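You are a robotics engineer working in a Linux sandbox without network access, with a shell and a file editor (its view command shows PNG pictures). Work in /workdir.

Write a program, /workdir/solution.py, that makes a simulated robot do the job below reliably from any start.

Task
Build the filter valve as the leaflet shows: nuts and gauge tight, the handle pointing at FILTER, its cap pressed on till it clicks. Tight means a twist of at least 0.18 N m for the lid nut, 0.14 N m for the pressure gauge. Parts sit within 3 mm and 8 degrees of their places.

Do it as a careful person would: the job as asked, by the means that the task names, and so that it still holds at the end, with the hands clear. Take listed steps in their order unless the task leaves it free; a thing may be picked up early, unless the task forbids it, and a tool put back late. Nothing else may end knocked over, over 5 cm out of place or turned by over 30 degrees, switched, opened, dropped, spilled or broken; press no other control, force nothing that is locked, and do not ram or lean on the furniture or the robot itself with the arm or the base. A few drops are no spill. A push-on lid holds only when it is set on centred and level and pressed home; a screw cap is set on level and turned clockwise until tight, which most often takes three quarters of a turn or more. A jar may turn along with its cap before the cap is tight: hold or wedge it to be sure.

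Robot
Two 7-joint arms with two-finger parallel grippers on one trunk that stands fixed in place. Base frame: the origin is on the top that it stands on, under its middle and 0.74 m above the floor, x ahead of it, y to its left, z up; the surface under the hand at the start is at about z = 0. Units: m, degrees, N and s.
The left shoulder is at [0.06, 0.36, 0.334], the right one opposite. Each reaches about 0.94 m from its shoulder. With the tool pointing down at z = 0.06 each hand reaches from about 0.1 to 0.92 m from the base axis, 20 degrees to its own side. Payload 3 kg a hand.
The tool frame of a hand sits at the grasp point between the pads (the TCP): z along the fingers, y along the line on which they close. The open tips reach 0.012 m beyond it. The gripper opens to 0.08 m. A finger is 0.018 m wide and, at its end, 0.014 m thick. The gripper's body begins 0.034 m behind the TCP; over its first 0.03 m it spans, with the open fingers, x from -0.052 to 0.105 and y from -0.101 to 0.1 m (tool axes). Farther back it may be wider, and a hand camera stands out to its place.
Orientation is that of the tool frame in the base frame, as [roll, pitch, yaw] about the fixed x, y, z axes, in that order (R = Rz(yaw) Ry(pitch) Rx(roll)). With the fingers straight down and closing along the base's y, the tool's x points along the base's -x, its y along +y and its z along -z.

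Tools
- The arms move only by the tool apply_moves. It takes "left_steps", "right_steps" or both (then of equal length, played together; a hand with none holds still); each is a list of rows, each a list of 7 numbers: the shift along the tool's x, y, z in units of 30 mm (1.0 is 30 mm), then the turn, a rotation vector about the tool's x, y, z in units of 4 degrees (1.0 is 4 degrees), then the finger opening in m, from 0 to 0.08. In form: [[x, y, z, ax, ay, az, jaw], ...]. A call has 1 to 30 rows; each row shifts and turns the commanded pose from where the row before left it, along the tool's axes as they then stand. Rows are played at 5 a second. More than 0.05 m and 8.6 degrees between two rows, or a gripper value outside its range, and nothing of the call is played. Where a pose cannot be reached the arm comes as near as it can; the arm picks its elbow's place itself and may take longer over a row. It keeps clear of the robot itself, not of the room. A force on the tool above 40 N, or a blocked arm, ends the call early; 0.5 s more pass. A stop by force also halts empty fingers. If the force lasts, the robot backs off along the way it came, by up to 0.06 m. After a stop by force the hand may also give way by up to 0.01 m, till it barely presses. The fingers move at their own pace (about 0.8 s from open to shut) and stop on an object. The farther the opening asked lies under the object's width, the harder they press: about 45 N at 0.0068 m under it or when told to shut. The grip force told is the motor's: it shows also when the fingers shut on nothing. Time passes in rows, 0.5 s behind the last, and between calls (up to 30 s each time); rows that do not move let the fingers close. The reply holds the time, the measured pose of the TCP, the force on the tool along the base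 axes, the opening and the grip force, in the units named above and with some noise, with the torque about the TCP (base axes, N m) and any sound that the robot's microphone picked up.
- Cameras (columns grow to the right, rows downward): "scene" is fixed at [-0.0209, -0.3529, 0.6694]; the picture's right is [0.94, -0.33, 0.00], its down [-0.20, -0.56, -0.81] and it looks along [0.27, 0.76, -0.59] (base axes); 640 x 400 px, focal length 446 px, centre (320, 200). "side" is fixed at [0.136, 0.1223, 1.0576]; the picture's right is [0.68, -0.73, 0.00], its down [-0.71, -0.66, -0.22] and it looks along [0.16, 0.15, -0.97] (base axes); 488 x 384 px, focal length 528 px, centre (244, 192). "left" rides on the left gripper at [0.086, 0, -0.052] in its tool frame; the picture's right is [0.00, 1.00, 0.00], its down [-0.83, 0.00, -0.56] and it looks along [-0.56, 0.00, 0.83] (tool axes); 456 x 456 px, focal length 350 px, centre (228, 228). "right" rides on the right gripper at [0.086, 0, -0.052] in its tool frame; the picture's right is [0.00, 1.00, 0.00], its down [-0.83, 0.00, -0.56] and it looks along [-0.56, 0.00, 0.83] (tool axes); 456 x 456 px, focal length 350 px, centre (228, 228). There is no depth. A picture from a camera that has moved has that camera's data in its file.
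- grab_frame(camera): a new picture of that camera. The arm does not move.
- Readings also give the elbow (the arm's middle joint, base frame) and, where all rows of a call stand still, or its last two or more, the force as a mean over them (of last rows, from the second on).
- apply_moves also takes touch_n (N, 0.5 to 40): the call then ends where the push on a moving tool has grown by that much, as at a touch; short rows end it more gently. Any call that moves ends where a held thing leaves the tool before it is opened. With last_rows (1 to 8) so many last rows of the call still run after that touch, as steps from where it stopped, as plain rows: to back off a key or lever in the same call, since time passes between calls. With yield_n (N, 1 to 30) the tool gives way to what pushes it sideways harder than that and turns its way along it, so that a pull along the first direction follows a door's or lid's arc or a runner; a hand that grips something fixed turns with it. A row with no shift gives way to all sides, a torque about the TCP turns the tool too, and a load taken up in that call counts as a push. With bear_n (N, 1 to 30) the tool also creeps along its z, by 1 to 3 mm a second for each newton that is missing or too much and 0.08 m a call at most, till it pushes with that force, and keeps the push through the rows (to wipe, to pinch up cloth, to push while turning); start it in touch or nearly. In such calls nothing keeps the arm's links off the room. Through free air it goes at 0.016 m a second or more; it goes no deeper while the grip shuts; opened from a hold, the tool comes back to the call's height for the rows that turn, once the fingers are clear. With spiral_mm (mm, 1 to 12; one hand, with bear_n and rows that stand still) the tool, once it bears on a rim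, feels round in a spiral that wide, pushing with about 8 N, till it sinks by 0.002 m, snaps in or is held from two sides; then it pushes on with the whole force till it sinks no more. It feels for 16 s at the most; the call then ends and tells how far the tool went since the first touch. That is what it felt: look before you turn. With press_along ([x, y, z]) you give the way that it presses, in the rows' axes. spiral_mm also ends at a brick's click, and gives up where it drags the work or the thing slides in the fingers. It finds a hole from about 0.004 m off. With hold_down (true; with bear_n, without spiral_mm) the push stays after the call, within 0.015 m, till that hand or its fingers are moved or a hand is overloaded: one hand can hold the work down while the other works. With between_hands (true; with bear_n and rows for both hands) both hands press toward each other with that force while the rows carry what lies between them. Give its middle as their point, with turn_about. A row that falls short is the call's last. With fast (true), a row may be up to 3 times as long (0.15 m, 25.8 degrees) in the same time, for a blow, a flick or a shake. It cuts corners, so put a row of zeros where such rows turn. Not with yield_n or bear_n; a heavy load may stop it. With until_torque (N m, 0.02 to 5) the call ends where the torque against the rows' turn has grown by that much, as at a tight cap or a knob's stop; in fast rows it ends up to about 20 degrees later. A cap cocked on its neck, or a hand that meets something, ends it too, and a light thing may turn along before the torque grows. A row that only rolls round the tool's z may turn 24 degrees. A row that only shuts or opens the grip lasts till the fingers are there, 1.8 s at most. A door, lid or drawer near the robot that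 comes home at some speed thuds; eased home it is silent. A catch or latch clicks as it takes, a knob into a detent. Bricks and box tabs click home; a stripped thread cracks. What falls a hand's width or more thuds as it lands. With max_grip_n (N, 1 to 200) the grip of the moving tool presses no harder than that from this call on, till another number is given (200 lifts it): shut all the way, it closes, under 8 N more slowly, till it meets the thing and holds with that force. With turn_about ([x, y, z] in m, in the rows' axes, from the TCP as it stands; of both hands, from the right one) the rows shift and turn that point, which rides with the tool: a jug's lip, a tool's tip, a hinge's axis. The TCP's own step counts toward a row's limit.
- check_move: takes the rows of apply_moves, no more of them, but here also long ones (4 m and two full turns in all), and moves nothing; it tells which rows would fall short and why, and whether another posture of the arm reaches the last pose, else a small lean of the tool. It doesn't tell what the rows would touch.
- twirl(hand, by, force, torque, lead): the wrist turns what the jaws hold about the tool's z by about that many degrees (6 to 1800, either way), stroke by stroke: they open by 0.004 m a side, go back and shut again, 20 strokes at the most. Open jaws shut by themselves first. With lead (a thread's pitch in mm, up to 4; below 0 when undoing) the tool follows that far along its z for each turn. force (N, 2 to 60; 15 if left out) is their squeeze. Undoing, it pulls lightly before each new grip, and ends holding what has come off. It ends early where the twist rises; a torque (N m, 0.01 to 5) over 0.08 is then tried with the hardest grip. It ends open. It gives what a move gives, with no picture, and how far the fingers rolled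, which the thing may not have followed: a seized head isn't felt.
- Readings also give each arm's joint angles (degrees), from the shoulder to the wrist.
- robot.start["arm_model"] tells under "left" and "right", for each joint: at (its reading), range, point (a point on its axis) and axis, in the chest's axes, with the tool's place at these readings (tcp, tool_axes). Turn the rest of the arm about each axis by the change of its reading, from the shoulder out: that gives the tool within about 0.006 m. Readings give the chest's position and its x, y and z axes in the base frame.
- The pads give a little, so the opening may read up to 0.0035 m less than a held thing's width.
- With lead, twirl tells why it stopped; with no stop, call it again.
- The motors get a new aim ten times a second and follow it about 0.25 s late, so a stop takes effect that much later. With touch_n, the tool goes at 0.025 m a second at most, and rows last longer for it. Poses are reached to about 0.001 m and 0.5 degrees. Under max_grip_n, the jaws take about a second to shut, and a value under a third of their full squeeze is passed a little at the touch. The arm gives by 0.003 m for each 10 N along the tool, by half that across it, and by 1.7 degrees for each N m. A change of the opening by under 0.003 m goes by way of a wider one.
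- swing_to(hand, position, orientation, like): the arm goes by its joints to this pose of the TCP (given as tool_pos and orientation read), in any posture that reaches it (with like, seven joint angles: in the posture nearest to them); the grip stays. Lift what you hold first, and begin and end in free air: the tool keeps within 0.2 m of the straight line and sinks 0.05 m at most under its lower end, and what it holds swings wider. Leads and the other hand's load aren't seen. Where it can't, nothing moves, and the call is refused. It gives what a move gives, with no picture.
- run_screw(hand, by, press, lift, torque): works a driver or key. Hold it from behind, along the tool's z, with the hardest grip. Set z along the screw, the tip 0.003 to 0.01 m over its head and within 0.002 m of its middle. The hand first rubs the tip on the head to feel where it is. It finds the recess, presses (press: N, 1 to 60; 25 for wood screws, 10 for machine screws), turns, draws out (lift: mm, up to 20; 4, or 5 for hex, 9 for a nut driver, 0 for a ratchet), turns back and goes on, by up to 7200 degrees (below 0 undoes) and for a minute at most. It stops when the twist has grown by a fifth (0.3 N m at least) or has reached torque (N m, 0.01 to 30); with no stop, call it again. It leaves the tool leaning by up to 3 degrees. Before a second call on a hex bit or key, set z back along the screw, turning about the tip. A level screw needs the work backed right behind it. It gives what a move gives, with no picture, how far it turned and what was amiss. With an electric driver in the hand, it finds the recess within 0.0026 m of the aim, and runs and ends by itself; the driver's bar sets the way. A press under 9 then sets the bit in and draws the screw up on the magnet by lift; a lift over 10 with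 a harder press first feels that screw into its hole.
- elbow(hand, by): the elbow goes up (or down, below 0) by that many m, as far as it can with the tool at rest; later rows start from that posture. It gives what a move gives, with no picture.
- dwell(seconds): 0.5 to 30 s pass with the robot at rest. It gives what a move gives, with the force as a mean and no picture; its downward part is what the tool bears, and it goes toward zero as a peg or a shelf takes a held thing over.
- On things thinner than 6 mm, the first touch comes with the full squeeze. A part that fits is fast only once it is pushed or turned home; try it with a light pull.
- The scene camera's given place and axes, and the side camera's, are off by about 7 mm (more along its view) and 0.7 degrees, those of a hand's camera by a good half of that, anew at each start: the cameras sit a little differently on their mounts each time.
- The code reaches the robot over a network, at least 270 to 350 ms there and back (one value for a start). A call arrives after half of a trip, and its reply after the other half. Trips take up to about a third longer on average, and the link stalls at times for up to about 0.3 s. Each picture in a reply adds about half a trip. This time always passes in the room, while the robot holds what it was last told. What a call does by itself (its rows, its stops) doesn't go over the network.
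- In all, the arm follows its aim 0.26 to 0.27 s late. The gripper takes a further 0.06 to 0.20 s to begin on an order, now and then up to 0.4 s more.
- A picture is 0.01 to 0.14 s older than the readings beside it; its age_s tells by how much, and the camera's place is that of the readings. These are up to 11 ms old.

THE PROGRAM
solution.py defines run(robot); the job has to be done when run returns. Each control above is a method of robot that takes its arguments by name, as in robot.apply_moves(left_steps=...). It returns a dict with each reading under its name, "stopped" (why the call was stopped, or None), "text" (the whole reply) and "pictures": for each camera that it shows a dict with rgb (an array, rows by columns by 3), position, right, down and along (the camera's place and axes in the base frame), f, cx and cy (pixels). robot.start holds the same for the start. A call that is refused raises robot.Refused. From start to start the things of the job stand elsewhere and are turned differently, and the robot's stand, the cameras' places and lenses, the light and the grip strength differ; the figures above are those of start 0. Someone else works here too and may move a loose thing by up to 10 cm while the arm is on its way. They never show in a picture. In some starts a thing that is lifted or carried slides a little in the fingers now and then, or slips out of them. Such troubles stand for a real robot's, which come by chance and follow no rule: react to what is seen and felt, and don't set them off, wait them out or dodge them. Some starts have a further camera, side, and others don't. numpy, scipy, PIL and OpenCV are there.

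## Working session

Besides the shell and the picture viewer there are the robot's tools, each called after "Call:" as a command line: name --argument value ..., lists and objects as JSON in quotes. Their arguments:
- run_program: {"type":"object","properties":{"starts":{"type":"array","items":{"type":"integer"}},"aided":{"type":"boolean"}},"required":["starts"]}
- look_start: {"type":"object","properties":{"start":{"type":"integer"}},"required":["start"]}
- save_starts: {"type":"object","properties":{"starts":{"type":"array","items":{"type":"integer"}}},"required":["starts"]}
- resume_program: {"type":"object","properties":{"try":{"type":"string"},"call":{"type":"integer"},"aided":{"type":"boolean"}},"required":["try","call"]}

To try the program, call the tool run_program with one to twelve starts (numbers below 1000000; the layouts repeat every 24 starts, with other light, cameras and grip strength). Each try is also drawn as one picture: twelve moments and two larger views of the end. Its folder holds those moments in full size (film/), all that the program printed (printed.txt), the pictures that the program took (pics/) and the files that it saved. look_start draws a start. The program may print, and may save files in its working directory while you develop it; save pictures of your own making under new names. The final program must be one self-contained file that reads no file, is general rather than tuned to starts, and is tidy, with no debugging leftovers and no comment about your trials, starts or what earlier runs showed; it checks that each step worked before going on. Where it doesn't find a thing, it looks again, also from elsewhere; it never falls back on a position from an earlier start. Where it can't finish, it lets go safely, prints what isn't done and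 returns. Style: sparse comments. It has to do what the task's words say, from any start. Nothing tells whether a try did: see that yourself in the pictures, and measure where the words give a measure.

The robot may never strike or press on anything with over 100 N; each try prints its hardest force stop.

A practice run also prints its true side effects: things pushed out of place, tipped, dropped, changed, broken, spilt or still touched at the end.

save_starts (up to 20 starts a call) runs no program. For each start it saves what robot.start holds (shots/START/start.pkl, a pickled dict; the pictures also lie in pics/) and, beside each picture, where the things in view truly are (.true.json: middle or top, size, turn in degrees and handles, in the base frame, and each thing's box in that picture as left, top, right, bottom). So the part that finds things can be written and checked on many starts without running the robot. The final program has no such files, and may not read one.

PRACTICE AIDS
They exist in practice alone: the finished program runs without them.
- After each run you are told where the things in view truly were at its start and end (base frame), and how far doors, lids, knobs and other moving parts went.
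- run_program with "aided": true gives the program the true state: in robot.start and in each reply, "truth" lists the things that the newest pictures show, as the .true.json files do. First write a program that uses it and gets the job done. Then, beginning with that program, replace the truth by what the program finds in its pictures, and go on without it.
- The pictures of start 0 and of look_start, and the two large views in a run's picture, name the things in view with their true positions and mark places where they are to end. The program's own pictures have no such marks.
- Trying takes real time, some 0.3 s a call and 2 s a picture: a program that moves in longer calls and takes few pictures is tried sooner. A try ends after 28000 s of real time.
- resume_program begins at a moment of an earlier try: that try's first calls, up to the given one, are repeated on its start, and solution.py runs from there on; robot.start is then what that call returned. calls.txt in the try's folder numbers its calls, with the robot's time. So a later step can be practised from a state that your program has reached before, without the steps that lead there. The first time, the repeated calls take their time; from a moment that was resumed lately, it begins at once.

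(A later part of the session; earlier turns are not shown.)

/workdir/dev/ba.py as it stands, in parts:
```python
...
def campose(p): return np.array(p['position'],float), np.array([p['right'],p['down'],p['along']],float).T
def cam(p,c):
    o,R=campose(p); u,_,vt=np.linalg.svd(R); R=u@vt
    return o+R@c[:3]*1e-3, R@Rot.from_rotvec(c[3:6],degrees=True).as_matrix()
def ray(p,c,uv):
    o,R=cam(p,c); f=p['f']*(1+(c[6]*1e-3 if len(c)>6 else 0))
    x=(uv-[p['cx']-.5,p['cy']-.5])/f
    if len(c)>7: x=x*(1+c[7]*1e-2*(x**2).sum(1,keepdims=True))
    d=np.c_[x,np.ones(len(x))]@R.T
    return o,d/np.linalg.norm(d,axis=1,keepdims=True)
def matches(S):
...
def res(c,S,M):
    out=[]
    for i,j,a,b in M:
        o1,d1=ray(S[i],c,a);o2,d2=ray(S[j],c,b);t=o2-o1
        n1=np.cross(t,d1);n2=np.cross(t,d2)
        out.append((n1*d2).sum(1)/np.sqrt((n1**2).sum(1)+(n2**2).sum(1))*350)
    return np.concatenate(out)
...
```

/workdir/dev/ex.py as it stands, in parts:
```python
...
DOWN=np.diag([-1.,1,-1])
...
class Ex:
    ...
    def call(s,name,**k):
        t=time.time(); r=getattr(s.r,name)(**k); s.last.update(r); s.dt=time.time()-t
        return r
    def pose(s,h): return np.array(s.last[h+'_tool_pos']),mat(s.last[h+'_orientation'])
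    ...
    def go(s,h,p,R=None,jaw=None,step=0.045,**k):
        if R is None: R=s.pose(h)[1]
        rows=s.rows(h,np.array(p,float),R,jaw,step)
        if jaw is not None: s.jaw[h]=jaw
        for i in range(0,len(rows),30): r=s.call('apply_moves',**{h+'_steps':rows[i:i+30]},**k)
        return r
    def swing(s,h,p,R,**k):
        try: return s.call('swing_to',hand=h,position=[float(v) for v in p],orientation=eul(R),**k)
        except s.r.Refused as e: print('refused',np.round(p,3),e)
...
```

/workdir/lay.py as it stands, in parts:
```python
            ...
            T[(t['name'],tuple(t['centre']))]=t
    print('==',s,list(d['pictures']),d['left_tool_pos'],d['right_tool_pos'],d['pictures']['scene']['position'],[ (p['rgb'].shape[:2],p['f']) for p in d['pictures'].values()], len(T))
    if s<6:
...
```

View /workdir/pics/a.png

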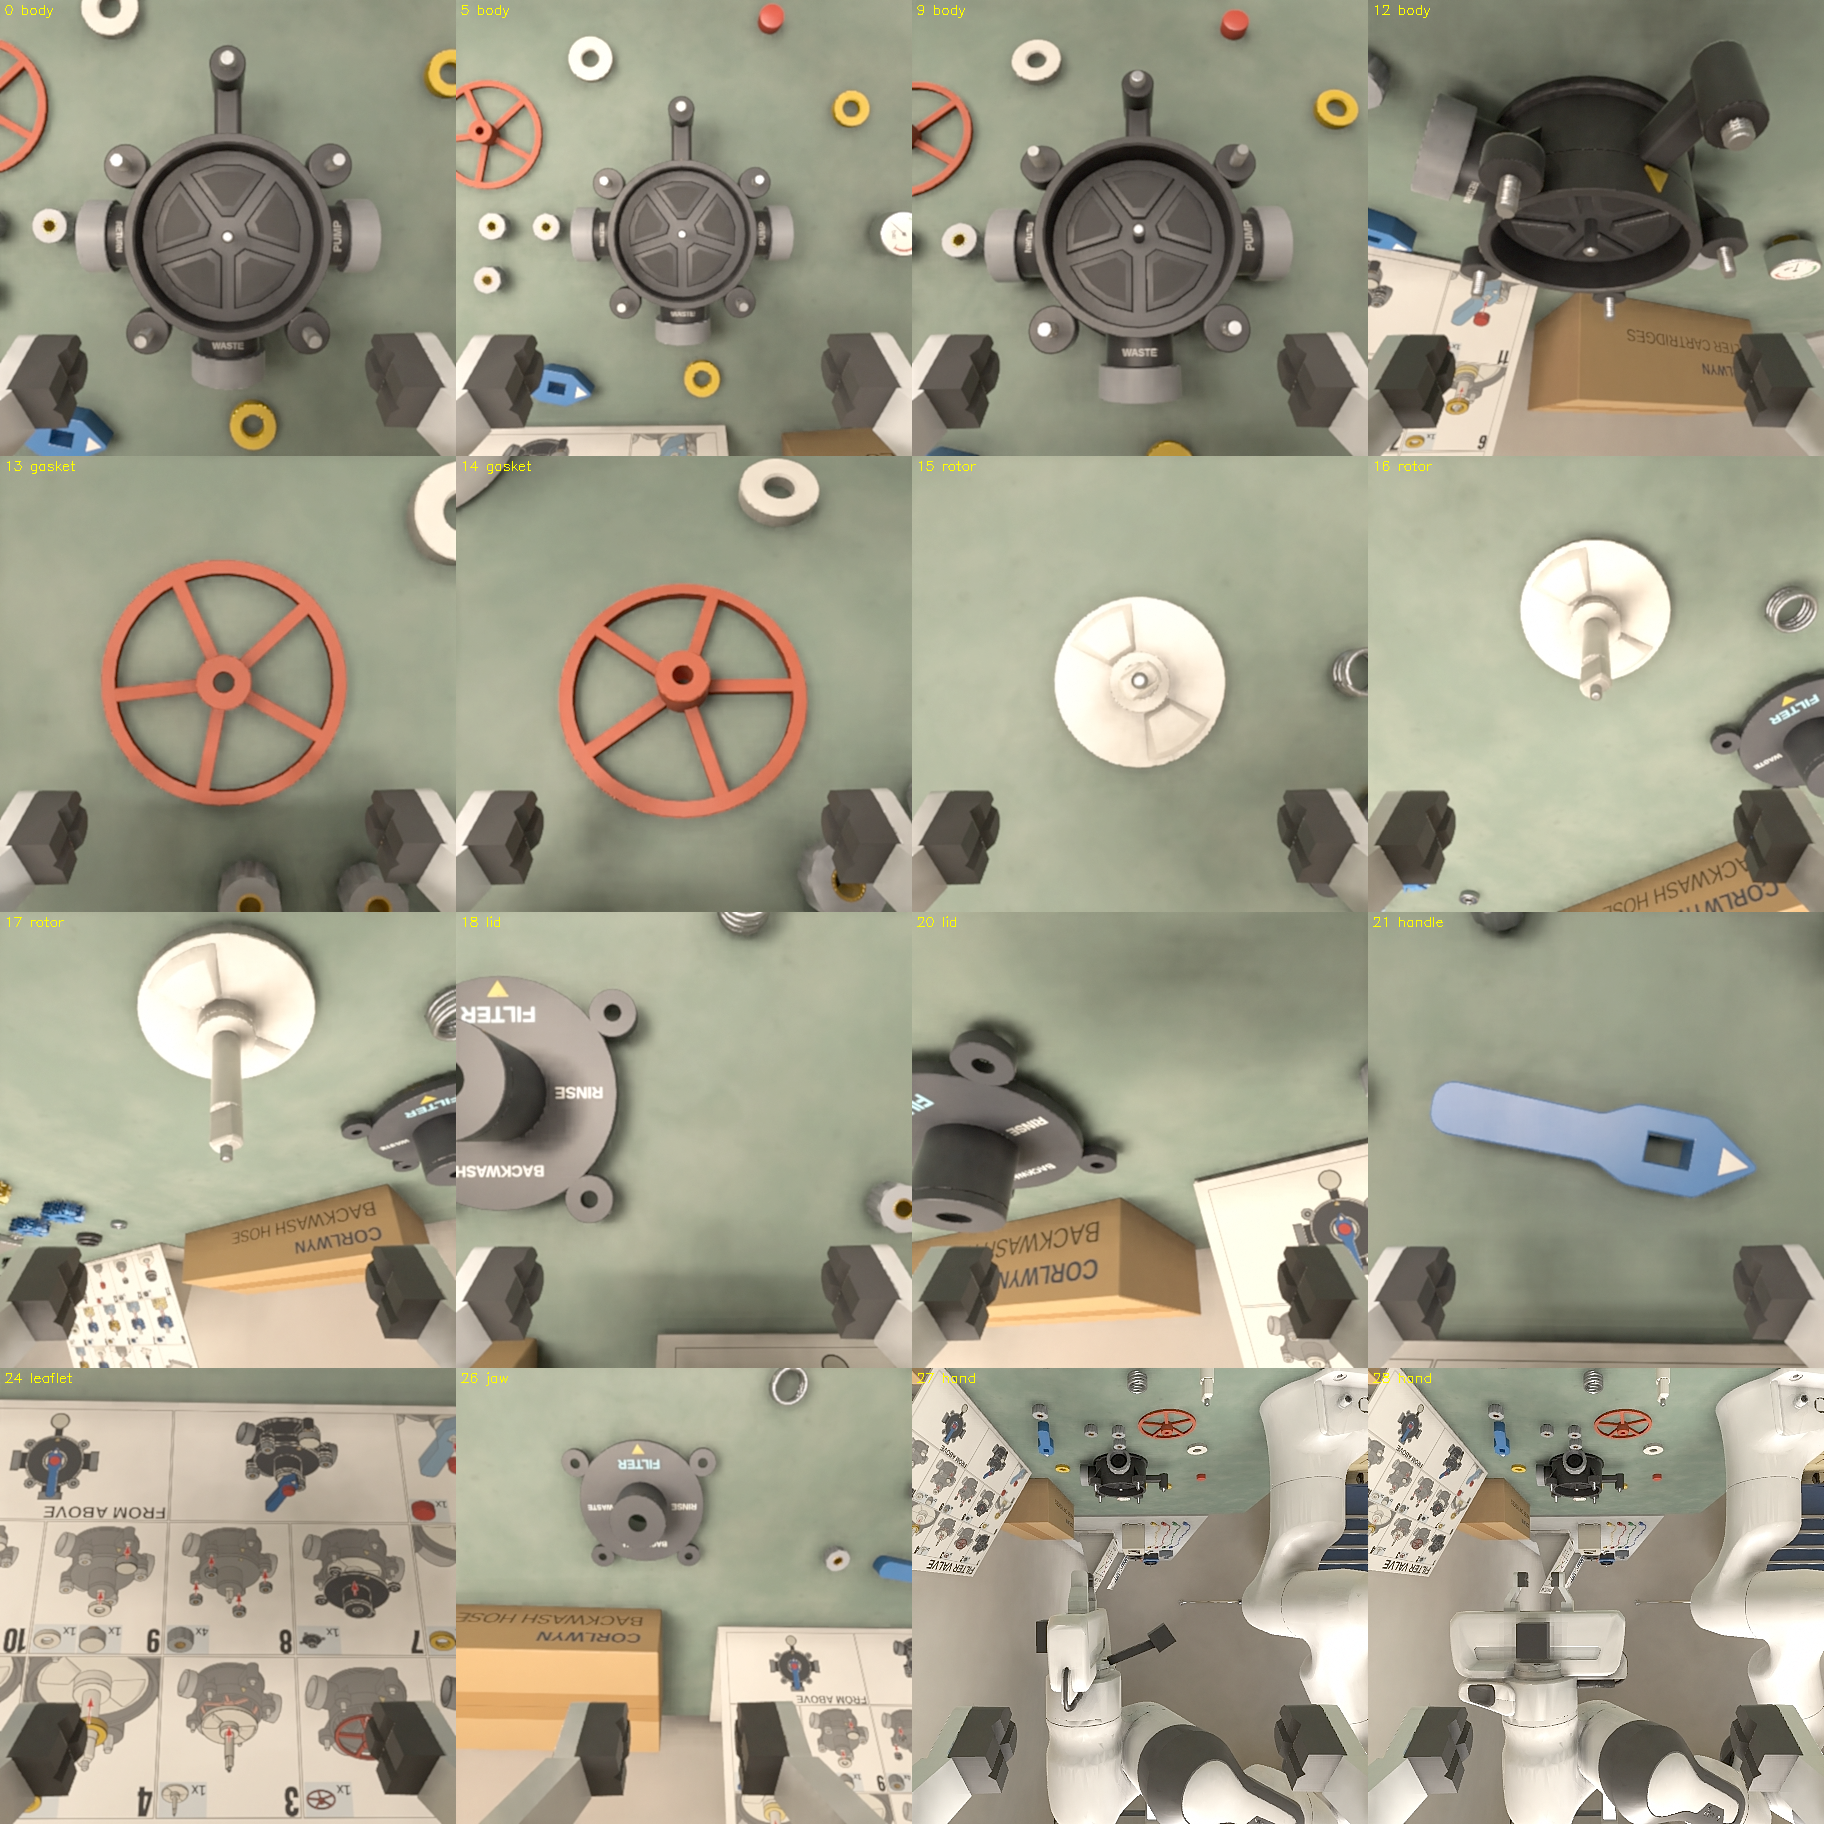

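```bash
cd /workdir; cat > dev/crop.py <<'E'
import pickle,cv2,numpy as np
_c={}
def load(run):
    import glob
    if run not in _c: _c[run]=pickle.load(open(glob.glob(f'/workdir/runs/{run:03d}_*/shots.pkl')[0],'rb'))
    return _c[run]
def crop(im,x,y,r,size=440,g=1,flip=False):
    M=np.array([[2*r/size,0,x-r],[0,2*r/size,y-r]],float)
    o=cv2.warpAffine(im,M,(size,size),flags=cv2.INTER_CUBIC|cv2.WARP_INVERSE_MAP)
    o=(255*(o/255.)**g).astype(np.uint8)[:,:,::-1]
    return np.ascontiguousarray(o[::-1,::-1] if flip else o)
def sheet(ims,cols,path='/workdir/pics/a.png'):
    H=max(i.shape[0] for i in ims);W=max(i.shape[1] for i in ims);rows=(len(ims)+cols-1)//cols
    M=np.zeros((H*rows,W*cols,3),np.uint8)
    for k,i in enumerate(ims): M[k//cols*H:k//cols*H+i.shape[0],k%cols*W:k%cols*W+i.shape[1]]=i
    cv2.imwrite(path,M)
E
cd dev; python3 -c "
from crop import *
A=load(4);B=load(6)
sheet([crop(A[15]['rgb'],228,232,80,g=3),crop(A[16]['rgb'],228,210,110,g=3),crop(B[15]['rgb'],228,226,95,g=3),crop(B[17]['rgb'],228,135,125,g=3),
crop(B[24]['rgb'],228,350,65,flip=True),crop(B[24]['rgb'],85,350,75,flip=True),crop(B[25]['rgb'],228,350,110,flip=True),crop(B[26]['rgb'],228,380,90,g=.6)],4)"
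```

```text
(no output)
```

View /workdir/pics/a.png

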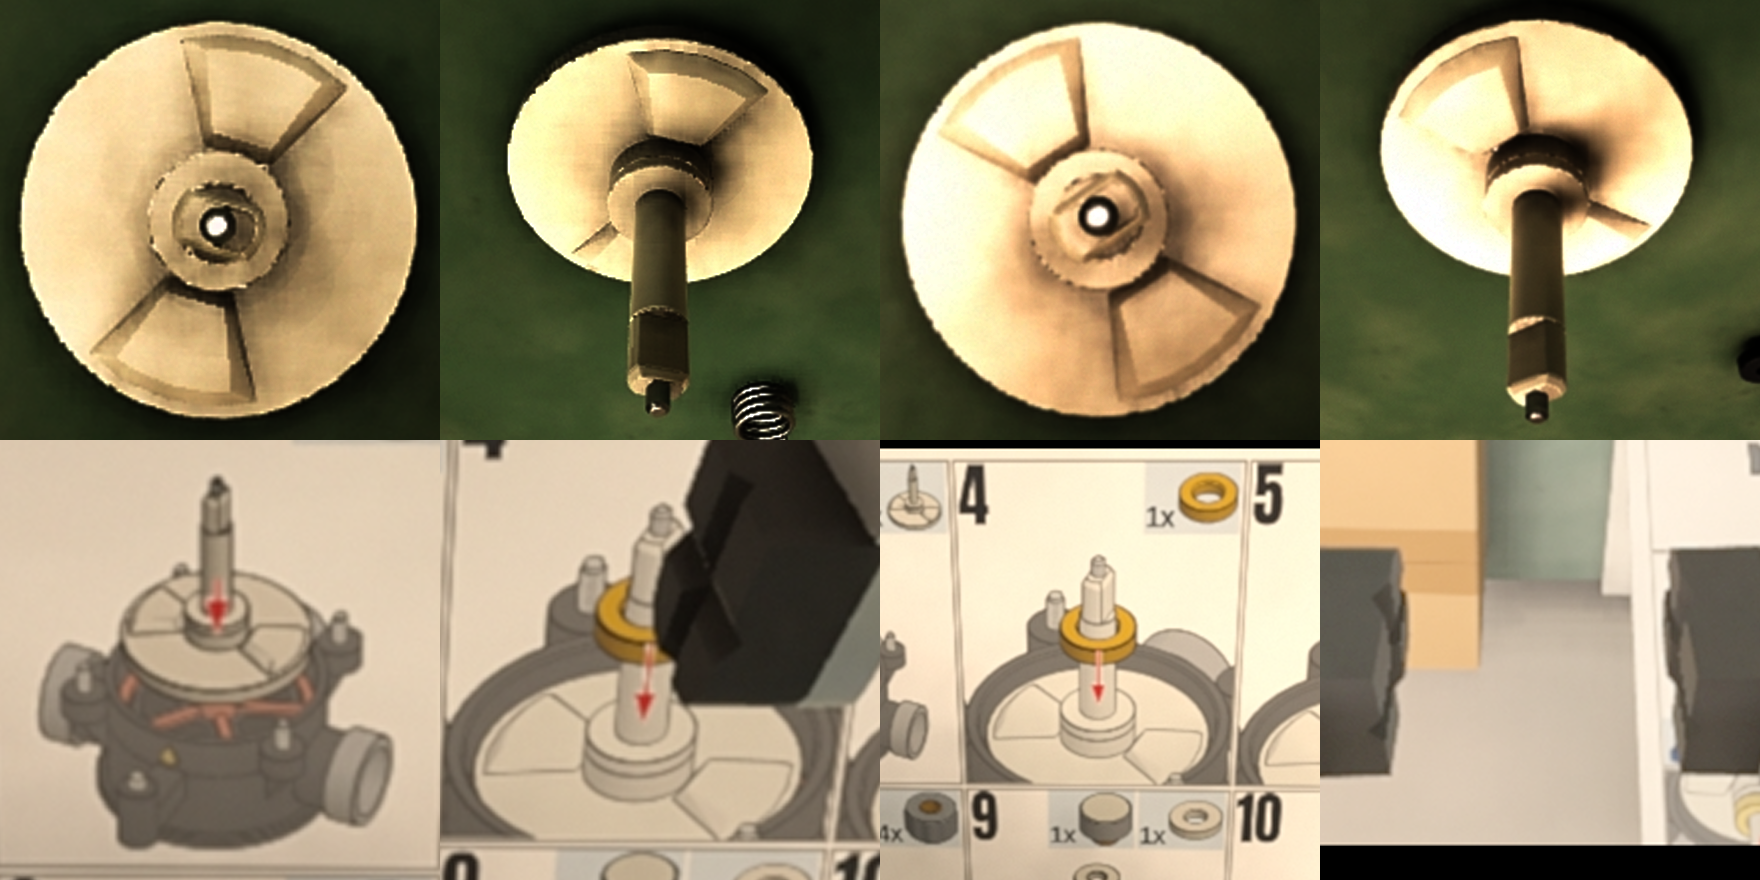

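```bash
cd /workdir/dev; cat > t1.py <<'E'
from ba import *; from crop import *
S=load(6)[:13]; M=matches(S)
c=np.zeros(6)
for s in(5,1,.3): r=least_squares(res,c,args=(S,M),loss='cauchy',f_scale=s); c=r.x
M2=[]
for m in M:
    e=res(c,S,[m]); k=abs(e)<1.5
    if k.sum()>=8: M2.append((m[0],m[1],m[2][k],m[3][k]))
for n in(6,7,8):
    c=np.r_[c,np.zeros(n-len(c))]
    r=least_squares(res,c,args=(S,M2),loss='cauchy',f_scale=.3,diff_step=None,x_scale=1,jac='3-point'); c=r.x
    e=res(c,S,M2); print(c.round(2),len(e),np.median(abs(e)).round(3),(np.sqrt(np.diag(np.linalg.pinv(r.jac.T@r.jac)))*.3).round(2))
print([(i,j,len(a),round(float(np.median(res(c,S,[(i,j,a,b)]))),2)) for i,j,a,b in M2])
for p in S[:3]:
    o,R=campose(p);tp,tR=p['tool'];print((tR.T@(o-tp)).round(4),(tR.T@R).round(4)[:,2],(tR.T@R).round(4)[:,0],p['age_s'])
E
python3 t1.py
```

```text
[ 0.59  0.51 -0.54 -0.15  0.03  0.17] 1431 0.229 [0.   0.   0.73 0.   0.   0.04]
[ 0.58  0.51 -4.33 -0.15  0.03  0.09 25.2 ] 1431 0.224 [0.01 0.   1.31 0.   0.   0.04 5.45]
[ 2.30000e-01  4.40000e-01 -2.10240e+02 -9.00000e-02  6.00000e-02
  8.00000e-02  1.15647e+03 -1.79010e+02] 1431 0.153 [2.000e-02 1.000e-02 1.149e+01 0.000e+00 0.000e+00 1.200e-01 9.501e+01
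 2.162e+01]
[(1, 0, 115, 0.1), (2, 0, 84, 0.05), (2, 1, 122, 0.01), (3, 0, 90, 0.05), (3, 1, 90, -0.13), (3, 2, 76, -0.14), (4, 0, 83, 0.0), (4, 1, 75, 0.12), (4, 2, 62, 0.1), (4, 3, 87, -0.16), (5, 0, 56, 0.06), (5, 1, 50, -0.21), (5, 2, 60, -0.1), (5, 3, 45, 0.03), (5, 4, 31, 0.04), (6, 2, 9, -0.06), (6, 5, 25, 0.07), (7, 5, 8, -0.01), (7, 6, 9, -0.32), (8, 5, 13, 0.15), (8, 6, 20, -0.3), (9, 0, 33, 0.09), (9, 1, 16, -0.04), (9, 2, 21, -0.1), (9, 3, 14, 0.01), (9, 4, 22, 0.06), (9, 5, 10, -0.56), (10, 5, 19, 0.16), (10, 6, 24, 0.14), (10, 8, 8, -0.05), (12, 5, 8, -0.24), (12, 6, 12, 0.05), (12, 10, 34, -0.1)]
[ 0.0866 -0.0001 -0.0527] [-5.613e-01  3.000e-04  8.276e-01] [8.e-04 1.e+00 2.e-04] 0.047
[ 0.0868 -0.0003 -0.0523] [-0.5626  0.0015  0.8268] [ 1.4e-03  1.0e+00 -9.0e-04] 0.045
[ 0.0865 -0.0002 -0.0523] [-0.5622  0.0011  0.827 ] [ 1.4e-03  1.0e+00 -3.0e-04] 0.02
```

```bash
cd /workdir/dev; cat > meas.py <<'E'
# offline measuring of circles: free centre, radius, height + camera mount
import numpy as np, cv2
from scipy.optimize import least_squares
from scipy.spatial.transform import Rotation as Rot
from ba import cam
from crop import *
def prep(p):
    if 'I' not in p: p['I']=cv2.GaussianBlur((p['rgb']/255.).astype(np.float32)**0.7,(0,0),0.6)
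    return p['I']
def proj(p,c,X):
    o,R=cam(p,c); Y=(X-o)@R
    return Y[:,:2]/Y[:,2:]*p['f']+[p['cx']-.5,p['cy']-.5]
def edge(p,uv,n,w):
    I=prep(p); s=np.arange(-w-1,w+1.01,.25)
    P=(uv[:,None]+n[:,None]*s[None,:,None]).astype(np.float32)
    V=cv2.remap(I,P[...,0],P[...,1],cv2.INTER_CUBIC)
    g=np.linalg.norm(V[:,4:]-V[:,:-4],axis=2); s=s[2:-2]
    pk=(g[:,1:-1]>=g[:,2:])&(g[:,1:-1]>g[:,:-2])
    k=np.argmax(np.where(pk,g[:,1:-1]*np.exp(-.5*(s[1:-1]/w)**2),0),1)+1; i=np.arange(len(uv))
    a,b,c=g[i,k-1],g[i,k],g[i,k+1]
    off=s[k]+.25*.5*(a-c)/np.minimum(a-2*b+c,-1e-9)
    ok=pk.any(1)&(uv>4).all(1)&(uv<452).all(1)&~((uv[:,1]>325)&(abs(uv[:,0]-228)>120))
    return off,b*ok
def pts(C,pose,N):
    x,y,r,z=C; a=np.linspace(0,2*np.pi,N,endpoint=False)
    L=np.c_[x+r*np.cos(a),y+r*np.sin(a),np.full(N,z)]*1e-3
    return L@Rot.from_euler('z',pose[2],degrees=True).as_matrix().T+[pose[0]*1e-3,pose[1]*1e-3,0]
def fit(sets,circ,x0,ws=(4,3,2,1.5,1.2),thr=.02):
    """sets: list of (pics, camf(x), posef(x)); circ(x)-> list of (x,y,r,z)"""
    x=np.array(x0,float)
    def allp(x,pose): 
        return [pts(C,pose,N) for C,N in zip(circ(x),Ns)]
    Ns=[int(np.clip(C[2]*3,20,90)) for C in circ(x)]
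    for w in ws:
        obs=[]
        for pics,cf,pf in sets:
            X=allp(x,pf(x))
            for p in pics:
                U=[proj(p,cf(x),a) for a in X]; T=np.vstack([np.roll(u,-1,0)-np.roll(u,1,0) for u in U]); U=np.vstack(U)
                n=np.c_[T[:,1],-T[:,0]]/np.linalg.norm(T,axis=1,keepdims=True)
                off,g=edge(p,U,n,w); obs.append((U+n*off[:,None],n,np.clip((g-thr)/.04,0,1)))
        def res(x):
            out=[];k=0
            for pics,cf,pf in sets:
                X=np.vstack(allp(x,pf(x)))
                for p in pics:
                    t,n,wt=obs[k];k+=1; out.append(((proj(p,cf(x),X)-t)*n).sum(1)*wt)
            return np.r_[np.concatenate(out),(x-x0)*.02]
        r=least_squares(res,x,loss='cauchy',f_scale=w/4,max_nfev=8); x=r.x
    e=r.fun[abs(r.fun)>0]; print('med',np.median(abs(e)).round(3))
    return x
def draw(p,c,Cs,pose,sc=2,g=.6):
    im=cv2.resize((255*(p['rgb'][:,:,::-1]/255.)**g).astype(np.uint8),None,fx=sc,fy=sc,interpolation=cv2.INTER_CUBIC)
    for C in Cs:
        for u in proj(p,c,pts(C,pose,int(np.clip(C[2]*3,16,90)))): cv2.circle(im,tuple(np.round(((u+.5)*sc-.5)*16).astype(int)),10,(0,0,255),-1,cv2.LINE_AA,4)
    return im
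def tri(obs,c):
    from ba import ray
    A=np.zeros((3,3));b=np.zeros(3)
    for p,uv in obs:
        o,d=ray(p,c,np.array([uv],float));M=np.eye(3)-d.T@d;A+=M;b+=M@o
    return (np.linalg.solve(A,b)*1e3).round(1)
E
cat > t2.py <<'E'
from meas import *
S=load(6); c=np.array([.6,.5,0,-.15,.03,.17])
print(tri([(S[0],(116,160)),(S[9],(122,152)),(S[12],(138,207))],c),tri([(S[0],(227,58)),(S[9],(225,77)),(S[12],(369,135))],c),tri([(S[0],(227.5,237)),(S[9],(227,230)),(S[12],(223,251))],c))
def circ(x):
    g=x[9:]
    out=[(0,0,g[0],g[1]),(0,0,g[2],g[1])]
    for sx in(-1,1):
        for (a,b) in((g[3],g[4]),(g[5],g[6])): out+=[(sx*a,b,g[7],g[8]),(sx*a,b,g[9],g[10])]
    out+=[(0,g[11],g[12],g[13]),(0,g[11],g[14],g[15]),(0,0,g[16],g[17])]
    return out
x0=np.r_[c,380.5,620,-90, 60,66,54, 60,-42,46.5,56.5,12,64,3.2,82,-106,11,52,4,61,2.3,56]
x=fit([(S[:13],lambda x:x[:6],lambda x:x[6:9])],circ,x0,ws=(5,4,3,2,1.5,1.2,1.2)); print(x.round(2).tolist())
sheet([draw(S[k],x[:6],circ(x),x[6:9])[40:840,56:856] for k in(0,11)],2)
E
time python3 t2.py
```

```text
[337.6 559.4  79.4] [275.9 619.2  66. ] [380.3 620.1  63.8]
med 0.279
[0.36, 1.89, 2.62, 0.17, 0.07, 0.26, 380.21, 619.73, -89.99, 59.89, 66.25, 55.1, 59.25, -41.47, 46.47, 55.39, 12.36, 65.97, 3.18, 81.9, -102.38, 10.79, 61.56, 3.9, 68.48, 2.6, 64.01]
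real	0m2.773s
user	0m4.594s
sys	0m0.150s
```

View /workdir/pics/a.png

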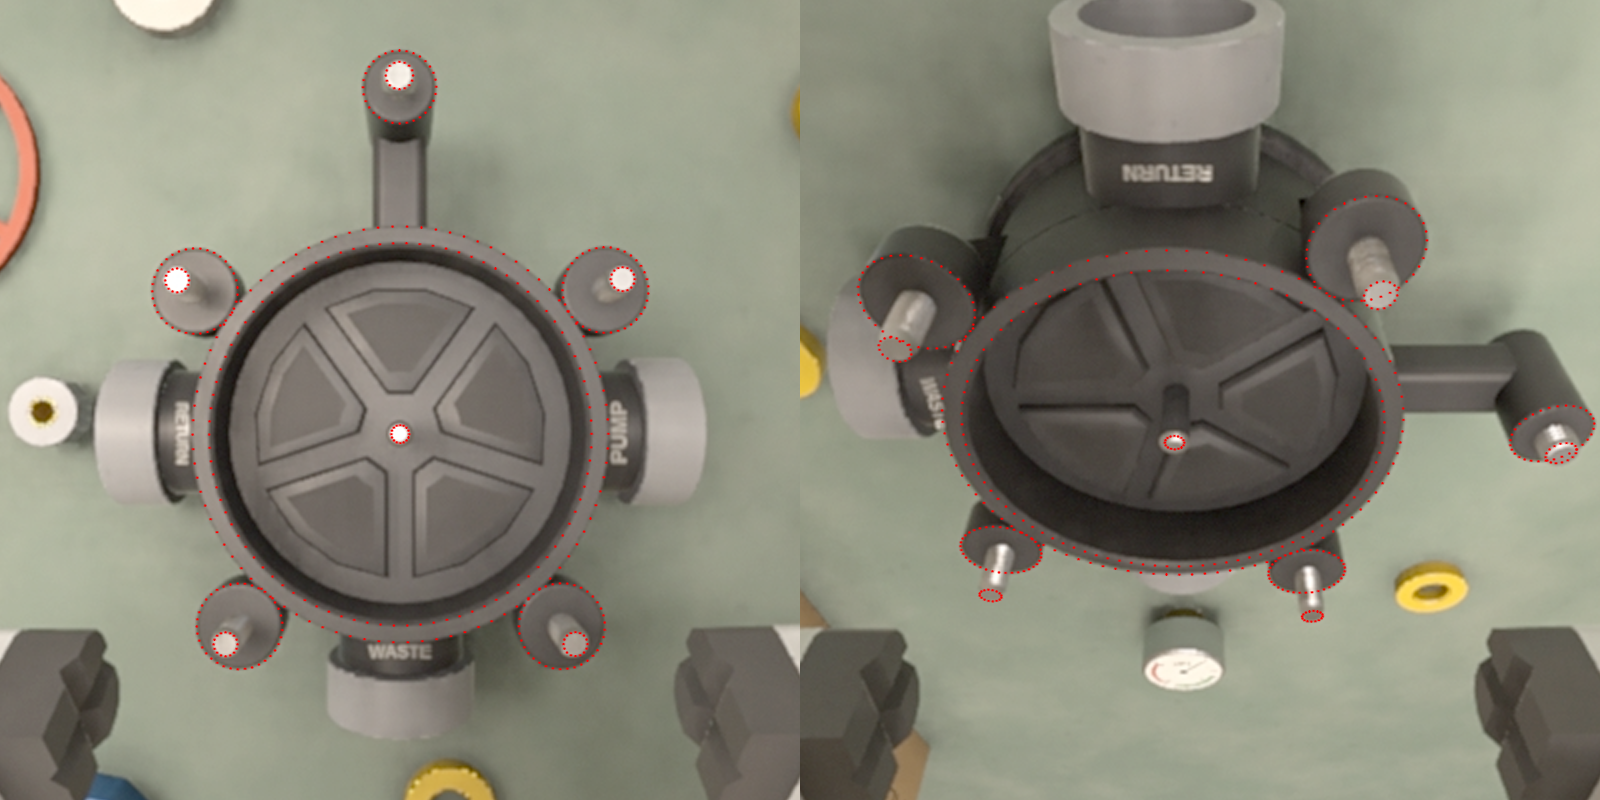

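```bash
cd /workdir/dev; cat > t3.py <<'E'
from meas import *
A=load(4);S=load(6); c6=np.array([0.36, 1.89, 2.62, 0.17, 0.07, 0.26])
def body(x=None):
    out=[(0,0,59.9,66.1),(0,0,55.1,66.1)]
    for sx in(-1,1):
        for (a,b) in((59.25,-41.47),(46.47,55.39)): out+=[(sx*a,b,12.36,66),(sx*a,b,3.2,82)]
    return out+[(0,-102.4,10.8,61.5),(0,-102.4,3.9,68.5),(0,0,2.6,64)]
x=fit([(A[:5],lambda x:x[:6],lambda x:x[6:9])],body,[0]*6+[445.5,538.3,-86],ws=(10,7,5,3,2,1.5,1.2)); c4=x[:6]; print(x.round(2))
ims=[]
def m(name,pics,c,xy,circ,g0,show,r=110,yaw=0,ws=(5,4,3,2,1.5,1.2)):
    x=fit([(pics,lambda x:c,lambda x:x[:3])],lambda x:circ(x[3:]),[*xy,yaw,*g0],ws=ws); print(name,x.round(2).tolist())
    p=pics[show]; im=draw(p,c,circ(x[3:]),x[:3],3,1.0); u=proj(p,c,pts(circ(x[3:])[0],x[:3],8)).mean(0)*3
    ims.append(cv2.resize(cv2.getRectSubPix(im,(6*r,6*r),tuple(u)),(440,440),interpolation=cv2.INTER_AREA))
m('gasket',S[13:15],c6,(282,430),lambda g:[(0,0,g[0],g[1]),(0,0,g[2],g[1]),(0,0,g[3],g[4]),(0,0,g[5],g[4])],[53.5,4,48,11,17,4.2],1,135)
m('rotor',S[15:18],c6,(255,183),lambda g:[(0,0,g[0],g[1]),(0,0,g[2],g[3]),(0,0,g[4],g[5])],[16,26,51,8,2.5,101],2,140)
m('lid',A[11:13],c4,(417,169),lambda g:[(0,0,g[0],g[1]),(0,0,g[2],g[3]),(0,0,g[4],g[3])]+[(sx*a,b,g[5+k],g[7]) for sx in(-1,1) for a,b in((59.25,-41.47),(46.47,55.39)) for k in(0,1)],[59,11,23,56,8,11.5,4.4,8],1,150,-120,ws=(9,6,4,3,2,1.5))
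m('gauge',A[5:7],c4,(391,729),lambda g:[(0,0,g[0],g[1])],[19,30],1,75)
m('seat',A[5:8],c4,(321,690),lambda g:[(0,0,g[0],g[1]),(0,0,g[2],g[1])],[17,8,8.7],1,95)
m('nut',A[9:11],c4,(352,297),lambda g:[(0,0,g[0],g[1]),(0,0,g[2],g[1])],[12.5,16,5.6],1,50)
m('cap',[A[8],A[0],A[7]],c4,(269,615),lambda g:[(0,0,g[0],g[1])],[11,12],0,50)
m('collar',[S[23],S[13],S[14],S[9]],c6,(210,532),lambda g:[(0,0,g[0],g[1]),(0,0,g[2],g[1])],[20.5,8,8],2,60)
sheet(ims,4)
E
time python3 t3.py | grep -v med
```

```text
[ 1.1300e+00 -1.7600e+00 -6.4900e+00  2.3000e-01 -4.5000e-01  4.5000e-01
  4.4568e+02  5.3905e+02 -8.5980e+01]
gasket [282.33, 429.83, -8.05, 52.94, 5.6, 47.09, 10.84, 17.76, 4.25]
rotor [255.24, 183.03, 13.27, 16.88, 23.4, 51.22, 8.84, 1.74, 99.73]
lid [414.09, 171.2, -120.13, 60.7, 14.35, 24.48, 56.56, 8.38, 12.42, 4.56, 14.12]
gauge [391.21, 728.5, 0.52, 19.57, 30.61]
seat [321.34, 690.02, 0.64, 17.08, 7.62, 8.38]
nut [351.9, 297.26, -1.66, 12.09, 16.54, 4.35]
cap [269.27, 615.39, -0.63, 11.45, 11.76]
collar [210.19, 531.7, -0.94, 21.05, 8.42, 8.22]
real	0m1.784s
user	0m2.228s
sys	0m0.130s
```

View /workdir/pics/a.png

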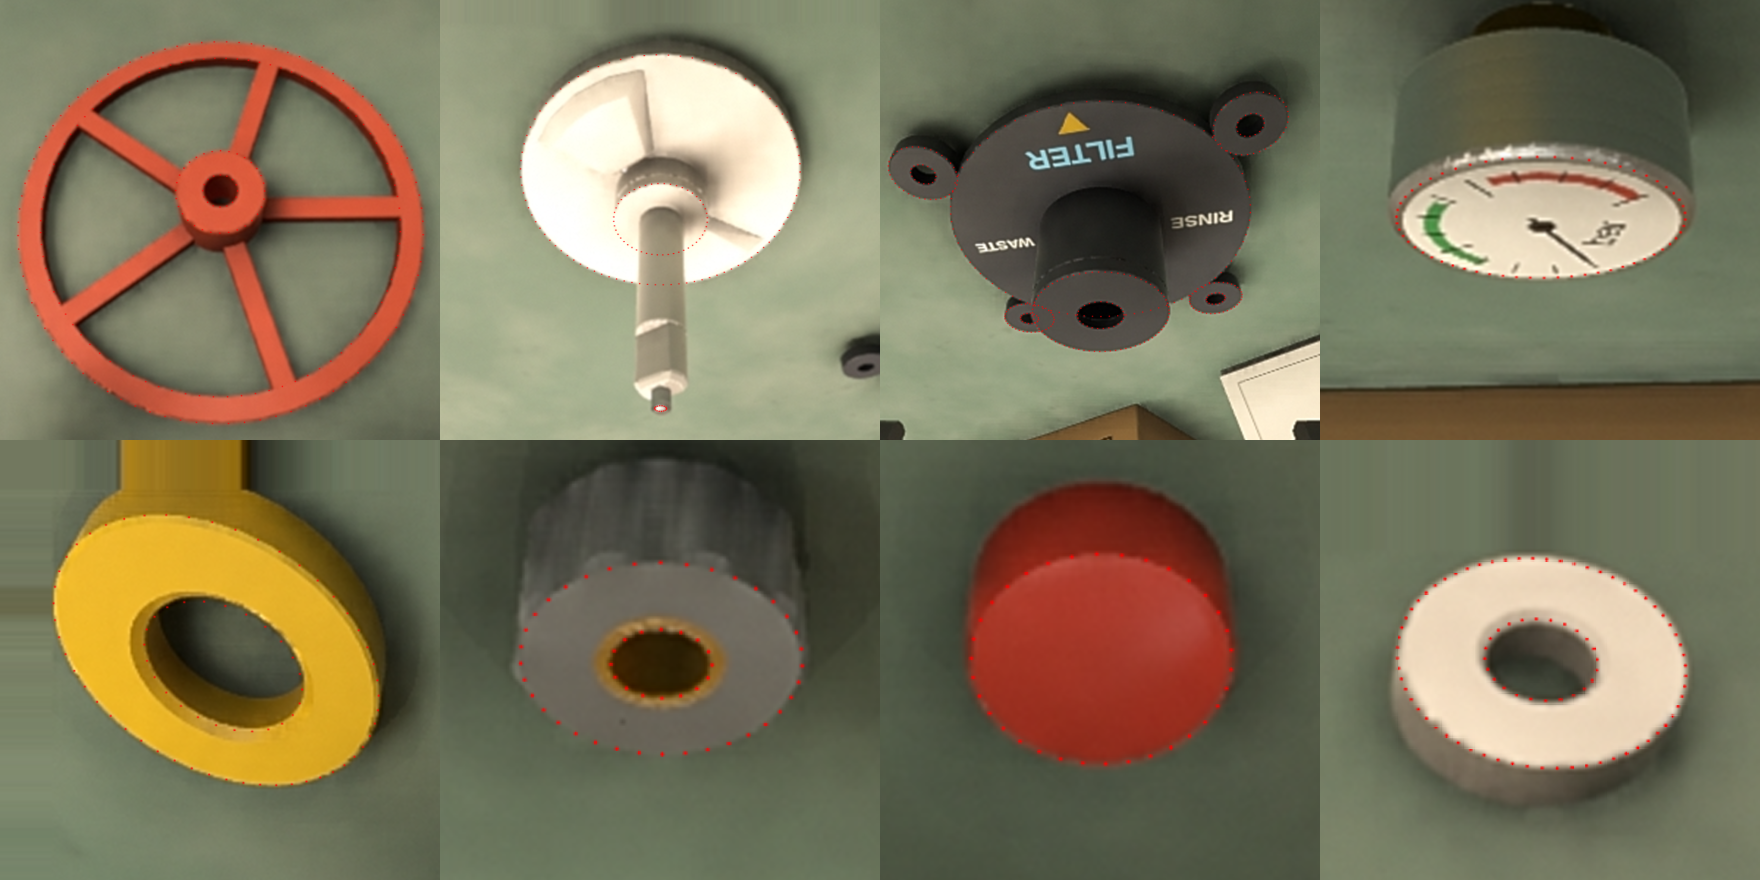

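```bash
mkdir -p /workdir/src; cd /workdir
cat > src/10_kin.py <<'E'
# ---------------------------------------------------------------- geometry

def turn(axis, degrees):
    """Rotation matrices about x, y or z (0, 1, 2) for any array of angles."""
    a = np.radians(np.asarray(degrees, float))
    i, j = (axis + 1) % 3, (axis + 2) % 3
    m = np.zeros(a.shape + (3, 3))
    m[..., axis, axis] = 1
    m[..., i, i] = m[..., j, j] = np.cos(a)
    m[..., j, i] = np.sin(a)
    m[..., i, j] = -np.sin(a)
    return m


def wrap(angle, period=360.0):
    return (angle + period / 2) % period - period / 2


def heading(v):
    return float(np.degrees(np.arctan2(v[1], v[0])))


def unit(degrees):
    return turn(2, degrees)[..., 0]


def rotvec(m):
    return Rotation.from_matrix(m).as_rotvec(degrees=True)


def from_rotvec(v):
    return Rotation.from_rotvec(v, degrees=True).as_matrix()


def tool_axes(yaw, lean=0.0, roll=0.0):
    """Fingers down with the camera toward `yaw`; lean tips the hand toward its camera, roll toward a finger."""
    return turn(2, yaw) @ turn(1, lean) @ turn(0, 180.0 + np.asarray(roll))


# ---------------------------------------------------------------- arm model

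UPPER, CRANK, FOREARM, WRIST, FLANGE = 0.316, 0.0825, 0.384, 0.088, 0.207

# Balls round the links: (link, x, y, z, radius).
BALLS = np.array([
    (0, 0, 0, -0.30, 0.072), (0, 0, 0, -0.23, 0.064), (0, -0.08, 0, -0.28, 0.08),
    (1, 0, 0, -0.16, 0.058), (1, 0, -0.03, -0.09, 0.06), (1, 0, -0.07, 0, 0.06), (1, 0, 0, 0, 0.058),
    (2, 0, 0.07, 0, 0.06), (2, 0, 0.03, 0.09, 0.06), (2, 0, 0, 0.16, 0.058),
    (3, 0, 0, 0.22, 0.058), (3, 0.045, 0.03, 0.275, 0.058),
    (4, 0, 0.055, 0, 0.056), (4, 0, -0.055, 0, 0.056), (4, -0.04, -0.03, 0.045, 0.058), (4, -0.0825, 0, 0.1, 0.058),
    (5, 0, 0, -0.225, 0.058), (5, 0, 0.045, -0.16, 0.04), (5, 0, 0.08, -0.09, 0.035), (5, 0, 0.075, 0, 0.055),
    (6, 0, 0, 0, 0.052), (6, -0.088, 0, -0.035, 0.048), (6, -0.088, 0, 0.02, 0.048),
    (7, 0, 0, -0.125, 0.047), (7, 0.09, 0, -0.058, 0.02), (7, -0.035, 0, -0.065, 0.02), (7, 0, 0, -0.005, 0.018),
    *[(7, 0, y, z, 0.03) for y in (-0.075, -0.025, 0.025, 0.075) for z in (-0.062, -0.1)]])
BALL_LINK, BALL_AT, BALL_RADIUS = BALLS[:, 0].astype(int), BALLS[:, 1:4], BALLS[:, 4]
TRUNK, LIMB = BALL_LINK <= 2, BALL_LINK >= 5


class Kinematics:
    def __init__(self, start, hand):
        model = start["arm_model"][hand]
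        self.shoulder = np.array(model["point"][0]) + start["chest position"]
        self.limits = np.array(model["range"], float)
        side = np.sign(model["axis"][0][2])
        self.sign = np.array([side, 1, side, 1, side, 1, side])

    def frames(self, q):
        """Origins and axes of the stand, the six links and the tool."""
        a = np.asarray(q, float) * self.sign
        axes = [np.broadcast_to(np.eye(3), a.shape[:-1] + (3, 3))]
        for joint in range(7):
            axes.append(axes[-1] @ turn(1 if joint % 2 else 2, a[..., joint]))
        shoulder = np.broadcast_to(self.shoulder, a.shape[:-1] + (3,))
        elbow = shoulder + axes[3] @ [CRANK, 0, UPPER]
        wrist = elbow + axes[4] @ [-CRANK, 0, FOREARM]
        tcp = wrist + axes[6] @ [-WRIST, 0, FLANGE]
        return np.stack([shoulder] * 4 + [elbow, wrist, wrist, tcp], -2), np.stack(axes, -3)

    def tool(self, q):
        origins, axes = self.frames(q)
        return origins[..., 7, :], axes[..., 7, :, :]

    def balls(self, q):
        origins, axes = self.frames(q)
        return origins[..., BALL_LINK, :] + (axes[..., BALL_LINK, :, :] @ BALL_AT[..., None])[..., 0]

    def slack(self, q):
        return np.minimum(q - self.limits[:, 0], self.limits[:, 1] - q)

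    def postures(self, p, R, step=4.0):
        """All joint angles that give this tool pose, sampled along the last joint."""
        q7 = np.arange(self.limits[6, 0] + step / 2, self.limits[6, 1], step) * self.sign[6]
        R6 = R @ turn(2, -q7)
        reach = p - R6 @ [-WRIST, 0, FLANGE] - self.shoulder
        l1, l2 = np.hypot(UPPER, CRANK), np.hypot(FOREARM, CRANK)
        found = []
        with np.errstate(invalid="ignore"):
            bend = np.arccos(((reach ** 2).sum(1) - l1 ** 2 - l2 ** 2) / (2 * l1 * l2))
            q4 = np.degrees(np.arctan(CRANK / UPPER) + np.arctan(CRANK / FOREARM) + bend)
            v4 = turn(1, -q4) @ [CRANK, 0, UPPER] + [-CRANK, 0, FOREARM]
            v6 = np.einsum("nij,ni->nj", R6, reach)
            spread = np.arccos(v4[:, 2] / np.hypot(v6[:, 0], v6[:, 2]))
            for way in (-1, 1):
                q6 = wrap(np.degrees(way * spread - np.arctan2(v6[:, 0], v6[:, 2])) - 70) + 70
                u = np.einsum("nij,nj->ni", turn(1, q6), v6)
                q5 = wrap(np.degrees(np.arctan2(0, v4[:, 0]) - np.arctan2(u[:, 1], u[:, 0])))
                R3 = R6 @ turn(1, -q6) @ turn(2, -q5) @ turn(1, -q4)
                for s in (-1, 1):
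                    q1 = np.degrees(np.arctan2(s * R3[:, 1, 2], s * R3[:, 0, 2]))
                    q2 = s * np.degrees(np.arccos(R3[:, 2, 2]))
                    q3 = np.degrees(np.arctan2(s * R3[:, 2, 1], -s * R3[:, 2, 0]))
                    found.append(np.stack([q1, q2, q3, q4, q5, q6, q7], 1) * self.sign)
            found = np.concatenate(found)
            return found[(self.slack(found) > 0).all(1)]

    def follow(self, q, p, R, steps=6):
        """Carry postures to a nearby pose with the least joint motion; also tells which of them arrive."""
        q = np.array(q, float)
        for left in [*range(steps, 0, -1), 1, 1]:
            origins, axes = self.frames(q)
            tcp = origins[:, 7]
            joint = np.stack([axes[:, k + 1, :, 1 if k % 2 else 2] for k in range(7)], 1) * self.sign[:, None]
            J = np.concatenate([np.cross(joint, tcp[:, None] - origins[:, 1:]), 0.2 * joint], 2)
            miss = np.c_[p - tcp, 0.2 * np.radians(rotvec(R @ axes[:, 7].transpose(0, 2, 1)))]
            push = np.linalg.solve(J.transpose(0, 2, 1) @ J + 1e-5 * np.eye(6), miss[..., None] / left)
            q = q + np.degrees(J @ push)[..., 0]
        return q, np.linalg.norm(miss, axis=1) < 0.002


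def ball_gap(a, b, use_a=slice(None), use_b=slice(None)):
    apart = np.linalg.norm(a[..., use_a, None, :] - b[..., None, use_b, :], axis=-1)
    return (apart - BALL_RADIUS[use_a, None] - BALL_RADIUS[use_b]).min((-1, -2))


E
cat > src/00_head.py <<'E'
"""Builds the filter valve as its leaflet shows, with the left hand and its camera."""

import cv2
import numpy as np
from scipy import ndimage
from scipy.optimize import least_squares
from scipy.spatial.transform import Rotation


E
cat > build.sh <<'E'
cat /workdir/src/*.py > /workdir/dev/sol.py
E
sh build.sh; cd dev; python3 -c "
from sol import *; import pickle
d=pickle.load(open('../shots/0/start.pkl','rb'))
for h in('left','right'):
    K=Kinematics(d,h); q=np.array(d['arm_model'][h]['at']); p,R=K.tool(q); print(p.round(4),d[h+'_tool_pos'],R.round(3).tolist())
    Q=K.postures(p,R); print(len(Q),abs(K.tool(Q)[0]-p).max(),abs(Q-q).max(1).min())
K=Kinematics(d,'left')
for r,lean in[(.17,0),(.14,0),(.14,15),(.115,15),(.115,22),(.115,30),(.2,0)]:
  for yaw in (0,180):
    Q=K.postures(np.array([.06+r,.36,.016]),tool_axes(yaw,lean*(1 if yaw==0 else -1))); 
    if len(Q)==0: print(r,lean,yaw,'none'); continue
    B=K.balls(Q); g=ball_gap(B,B,LIMB,TRUNK); s=K.slack(Q).min(1); k=np.argmax(np.minimum(g*1000,s)); print(r,lean,yaw,len(Q),Q[k].round(),g[k].round(3),s[k].round())
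"
cd ..; cat > solution.py <<'E'
import sys; sys.path.insert(0,'/workdir/dev')
from ex import *
import sol
def run(robot):
    sys.stdout=open('log.txt','w')
    e=Ex(robot); h='left'; K=sol.Kinematics(robot.start,h)
    e.swing('right',[0.3,-0.6,0.4],DOWN)
    def st(tag):
        q=np.array(e.last['left_joint angles']); print(tag,e.last['clock'],e.last['left_tool_pos'],e.last['left_orientation'],q,'fk-err',((K.tool(q)[0]-e.pose(h)[0])*1e3).round(1),'%.1f'%e.dt)
    def rows(*r,**k): e.call('apply_moves',left_steps=[list(x) for x in r],**k)
    p=np.array([.42,.36,.3]); R=sol.tool_axes(180); Q=K.postures(p,R); s=K.slack(Q).min(1); Q=Q[s>10]
    for q in Q[[0,len(Q)//3,len(Q)//2]]:
        print('like',q.round(1)); e.swing(h,p,R,like=list(map(float,q))); st('sw'); e.call('dwell',seconds=1); st('dw')
        rows(*[[0,0,1,0,0,0,.08]]*3); st('down'); print('   pred',K.follow([q],p-[0,0,.09],R)[0].round(1)); rows([0,0,0,0,0,0,.08]); st('zero'); e.call('dwell',seconds=1); st('dw')
        rows(*[[0,0,-1,0,0,0,.08]]*3); st('up')
    for i in range(3): rows([.01,0,0,0,0,0,.08]); st('.3mm')
    e.swing(h,[.4,.36,.3],R); rows([0,0,0,0,0,0,0.0]); st('shut'); print(e.last['text'][:200].replace('\n',' '))
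    e.go(h,[.45,.36,.03],R,jaw=0.0); st('low'); rows(*[[0,0,.1,0,0,0,0]]*10,touch_n=3); st('touch'); print(e.last['stopped'],e.last['left_ft_force'])
    e.call('dwell',seconds=1); st('dw');print(e.last['left_ft_force']); rows([0,0,-1,0,0,0,0]); st('up30')
    sys.stdout.flush()
E
```

```text
[0.4575 0.4841 0.3675] [0.4578, 0.484, 0.3674] [[-1.0, 0.0, -0.0], [0.0, 1.0, -0.0], [0.0, -0.0, -1.0]]
55 4.996003610813204e-16 5.656311719164977
[0.558  0.0453 0.296 ] [0.558, 0.0451, 0.2957] [[-1.0, 0.001, 0.0], [0.001, 1.0, -0.0], [-0.0, -0.0, -1.0]]
34 4.440892098500626e-16 4.02305601634304
0.17 0 0 52 [ 18.  18.  -4. 164. 153.   2.  41.] 0.051 10.0
0.17 0 180 44 [  29.   17.   -9.  166.  143.    5. -123.] -0.003 8.0
0.14 0 0 37 [ 22.  17.  -7. 169. 158.   6.  37.] 0.023 5.0
0.14 0 180 28 [  59.   18.  -28.  173.  138.   13. -107.] -0.028 1.0
0.14 15 0 59 [-11.  26.  21. 159. 148. -13.  41.] 0.04 15.0
0.14 15 180 50 [ -17.   27.   31.  162.  132.  -14. -119.] -0.015 12.0
0.115 15 0 38 [   6.   25.  -16.  163. -152.   -9.  -39.] 0.015 11.0
0.115 15 180 30 [  13.   23.  -33.  170. -118.   -8.   97.] -0.04 4.0
0.115 22 0 55 [-16.  31.  24. 158. 148. -18.  41.] 0.024 15.0
0.115 22 180 42 [  32.   35.  -43.  164. -122.  -23.  109.] -0.031 10.0
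0.115 30 0 35 [-16.  37.  21. 152. 156. -26.  29.] 0.028 7.0
0.115 30 180 19 [  15.   37.  -19.  151. -157.  -25. -207.] -0.018 2.0
0.2 0 0 65 [ -11.   19.   -2.  160. -150.   -1.  -43.] 0.08 14.0
0.2 0 180 57 [  12.   19.    2.  160.  148.   -1. -135.] 0.025 14.0
```

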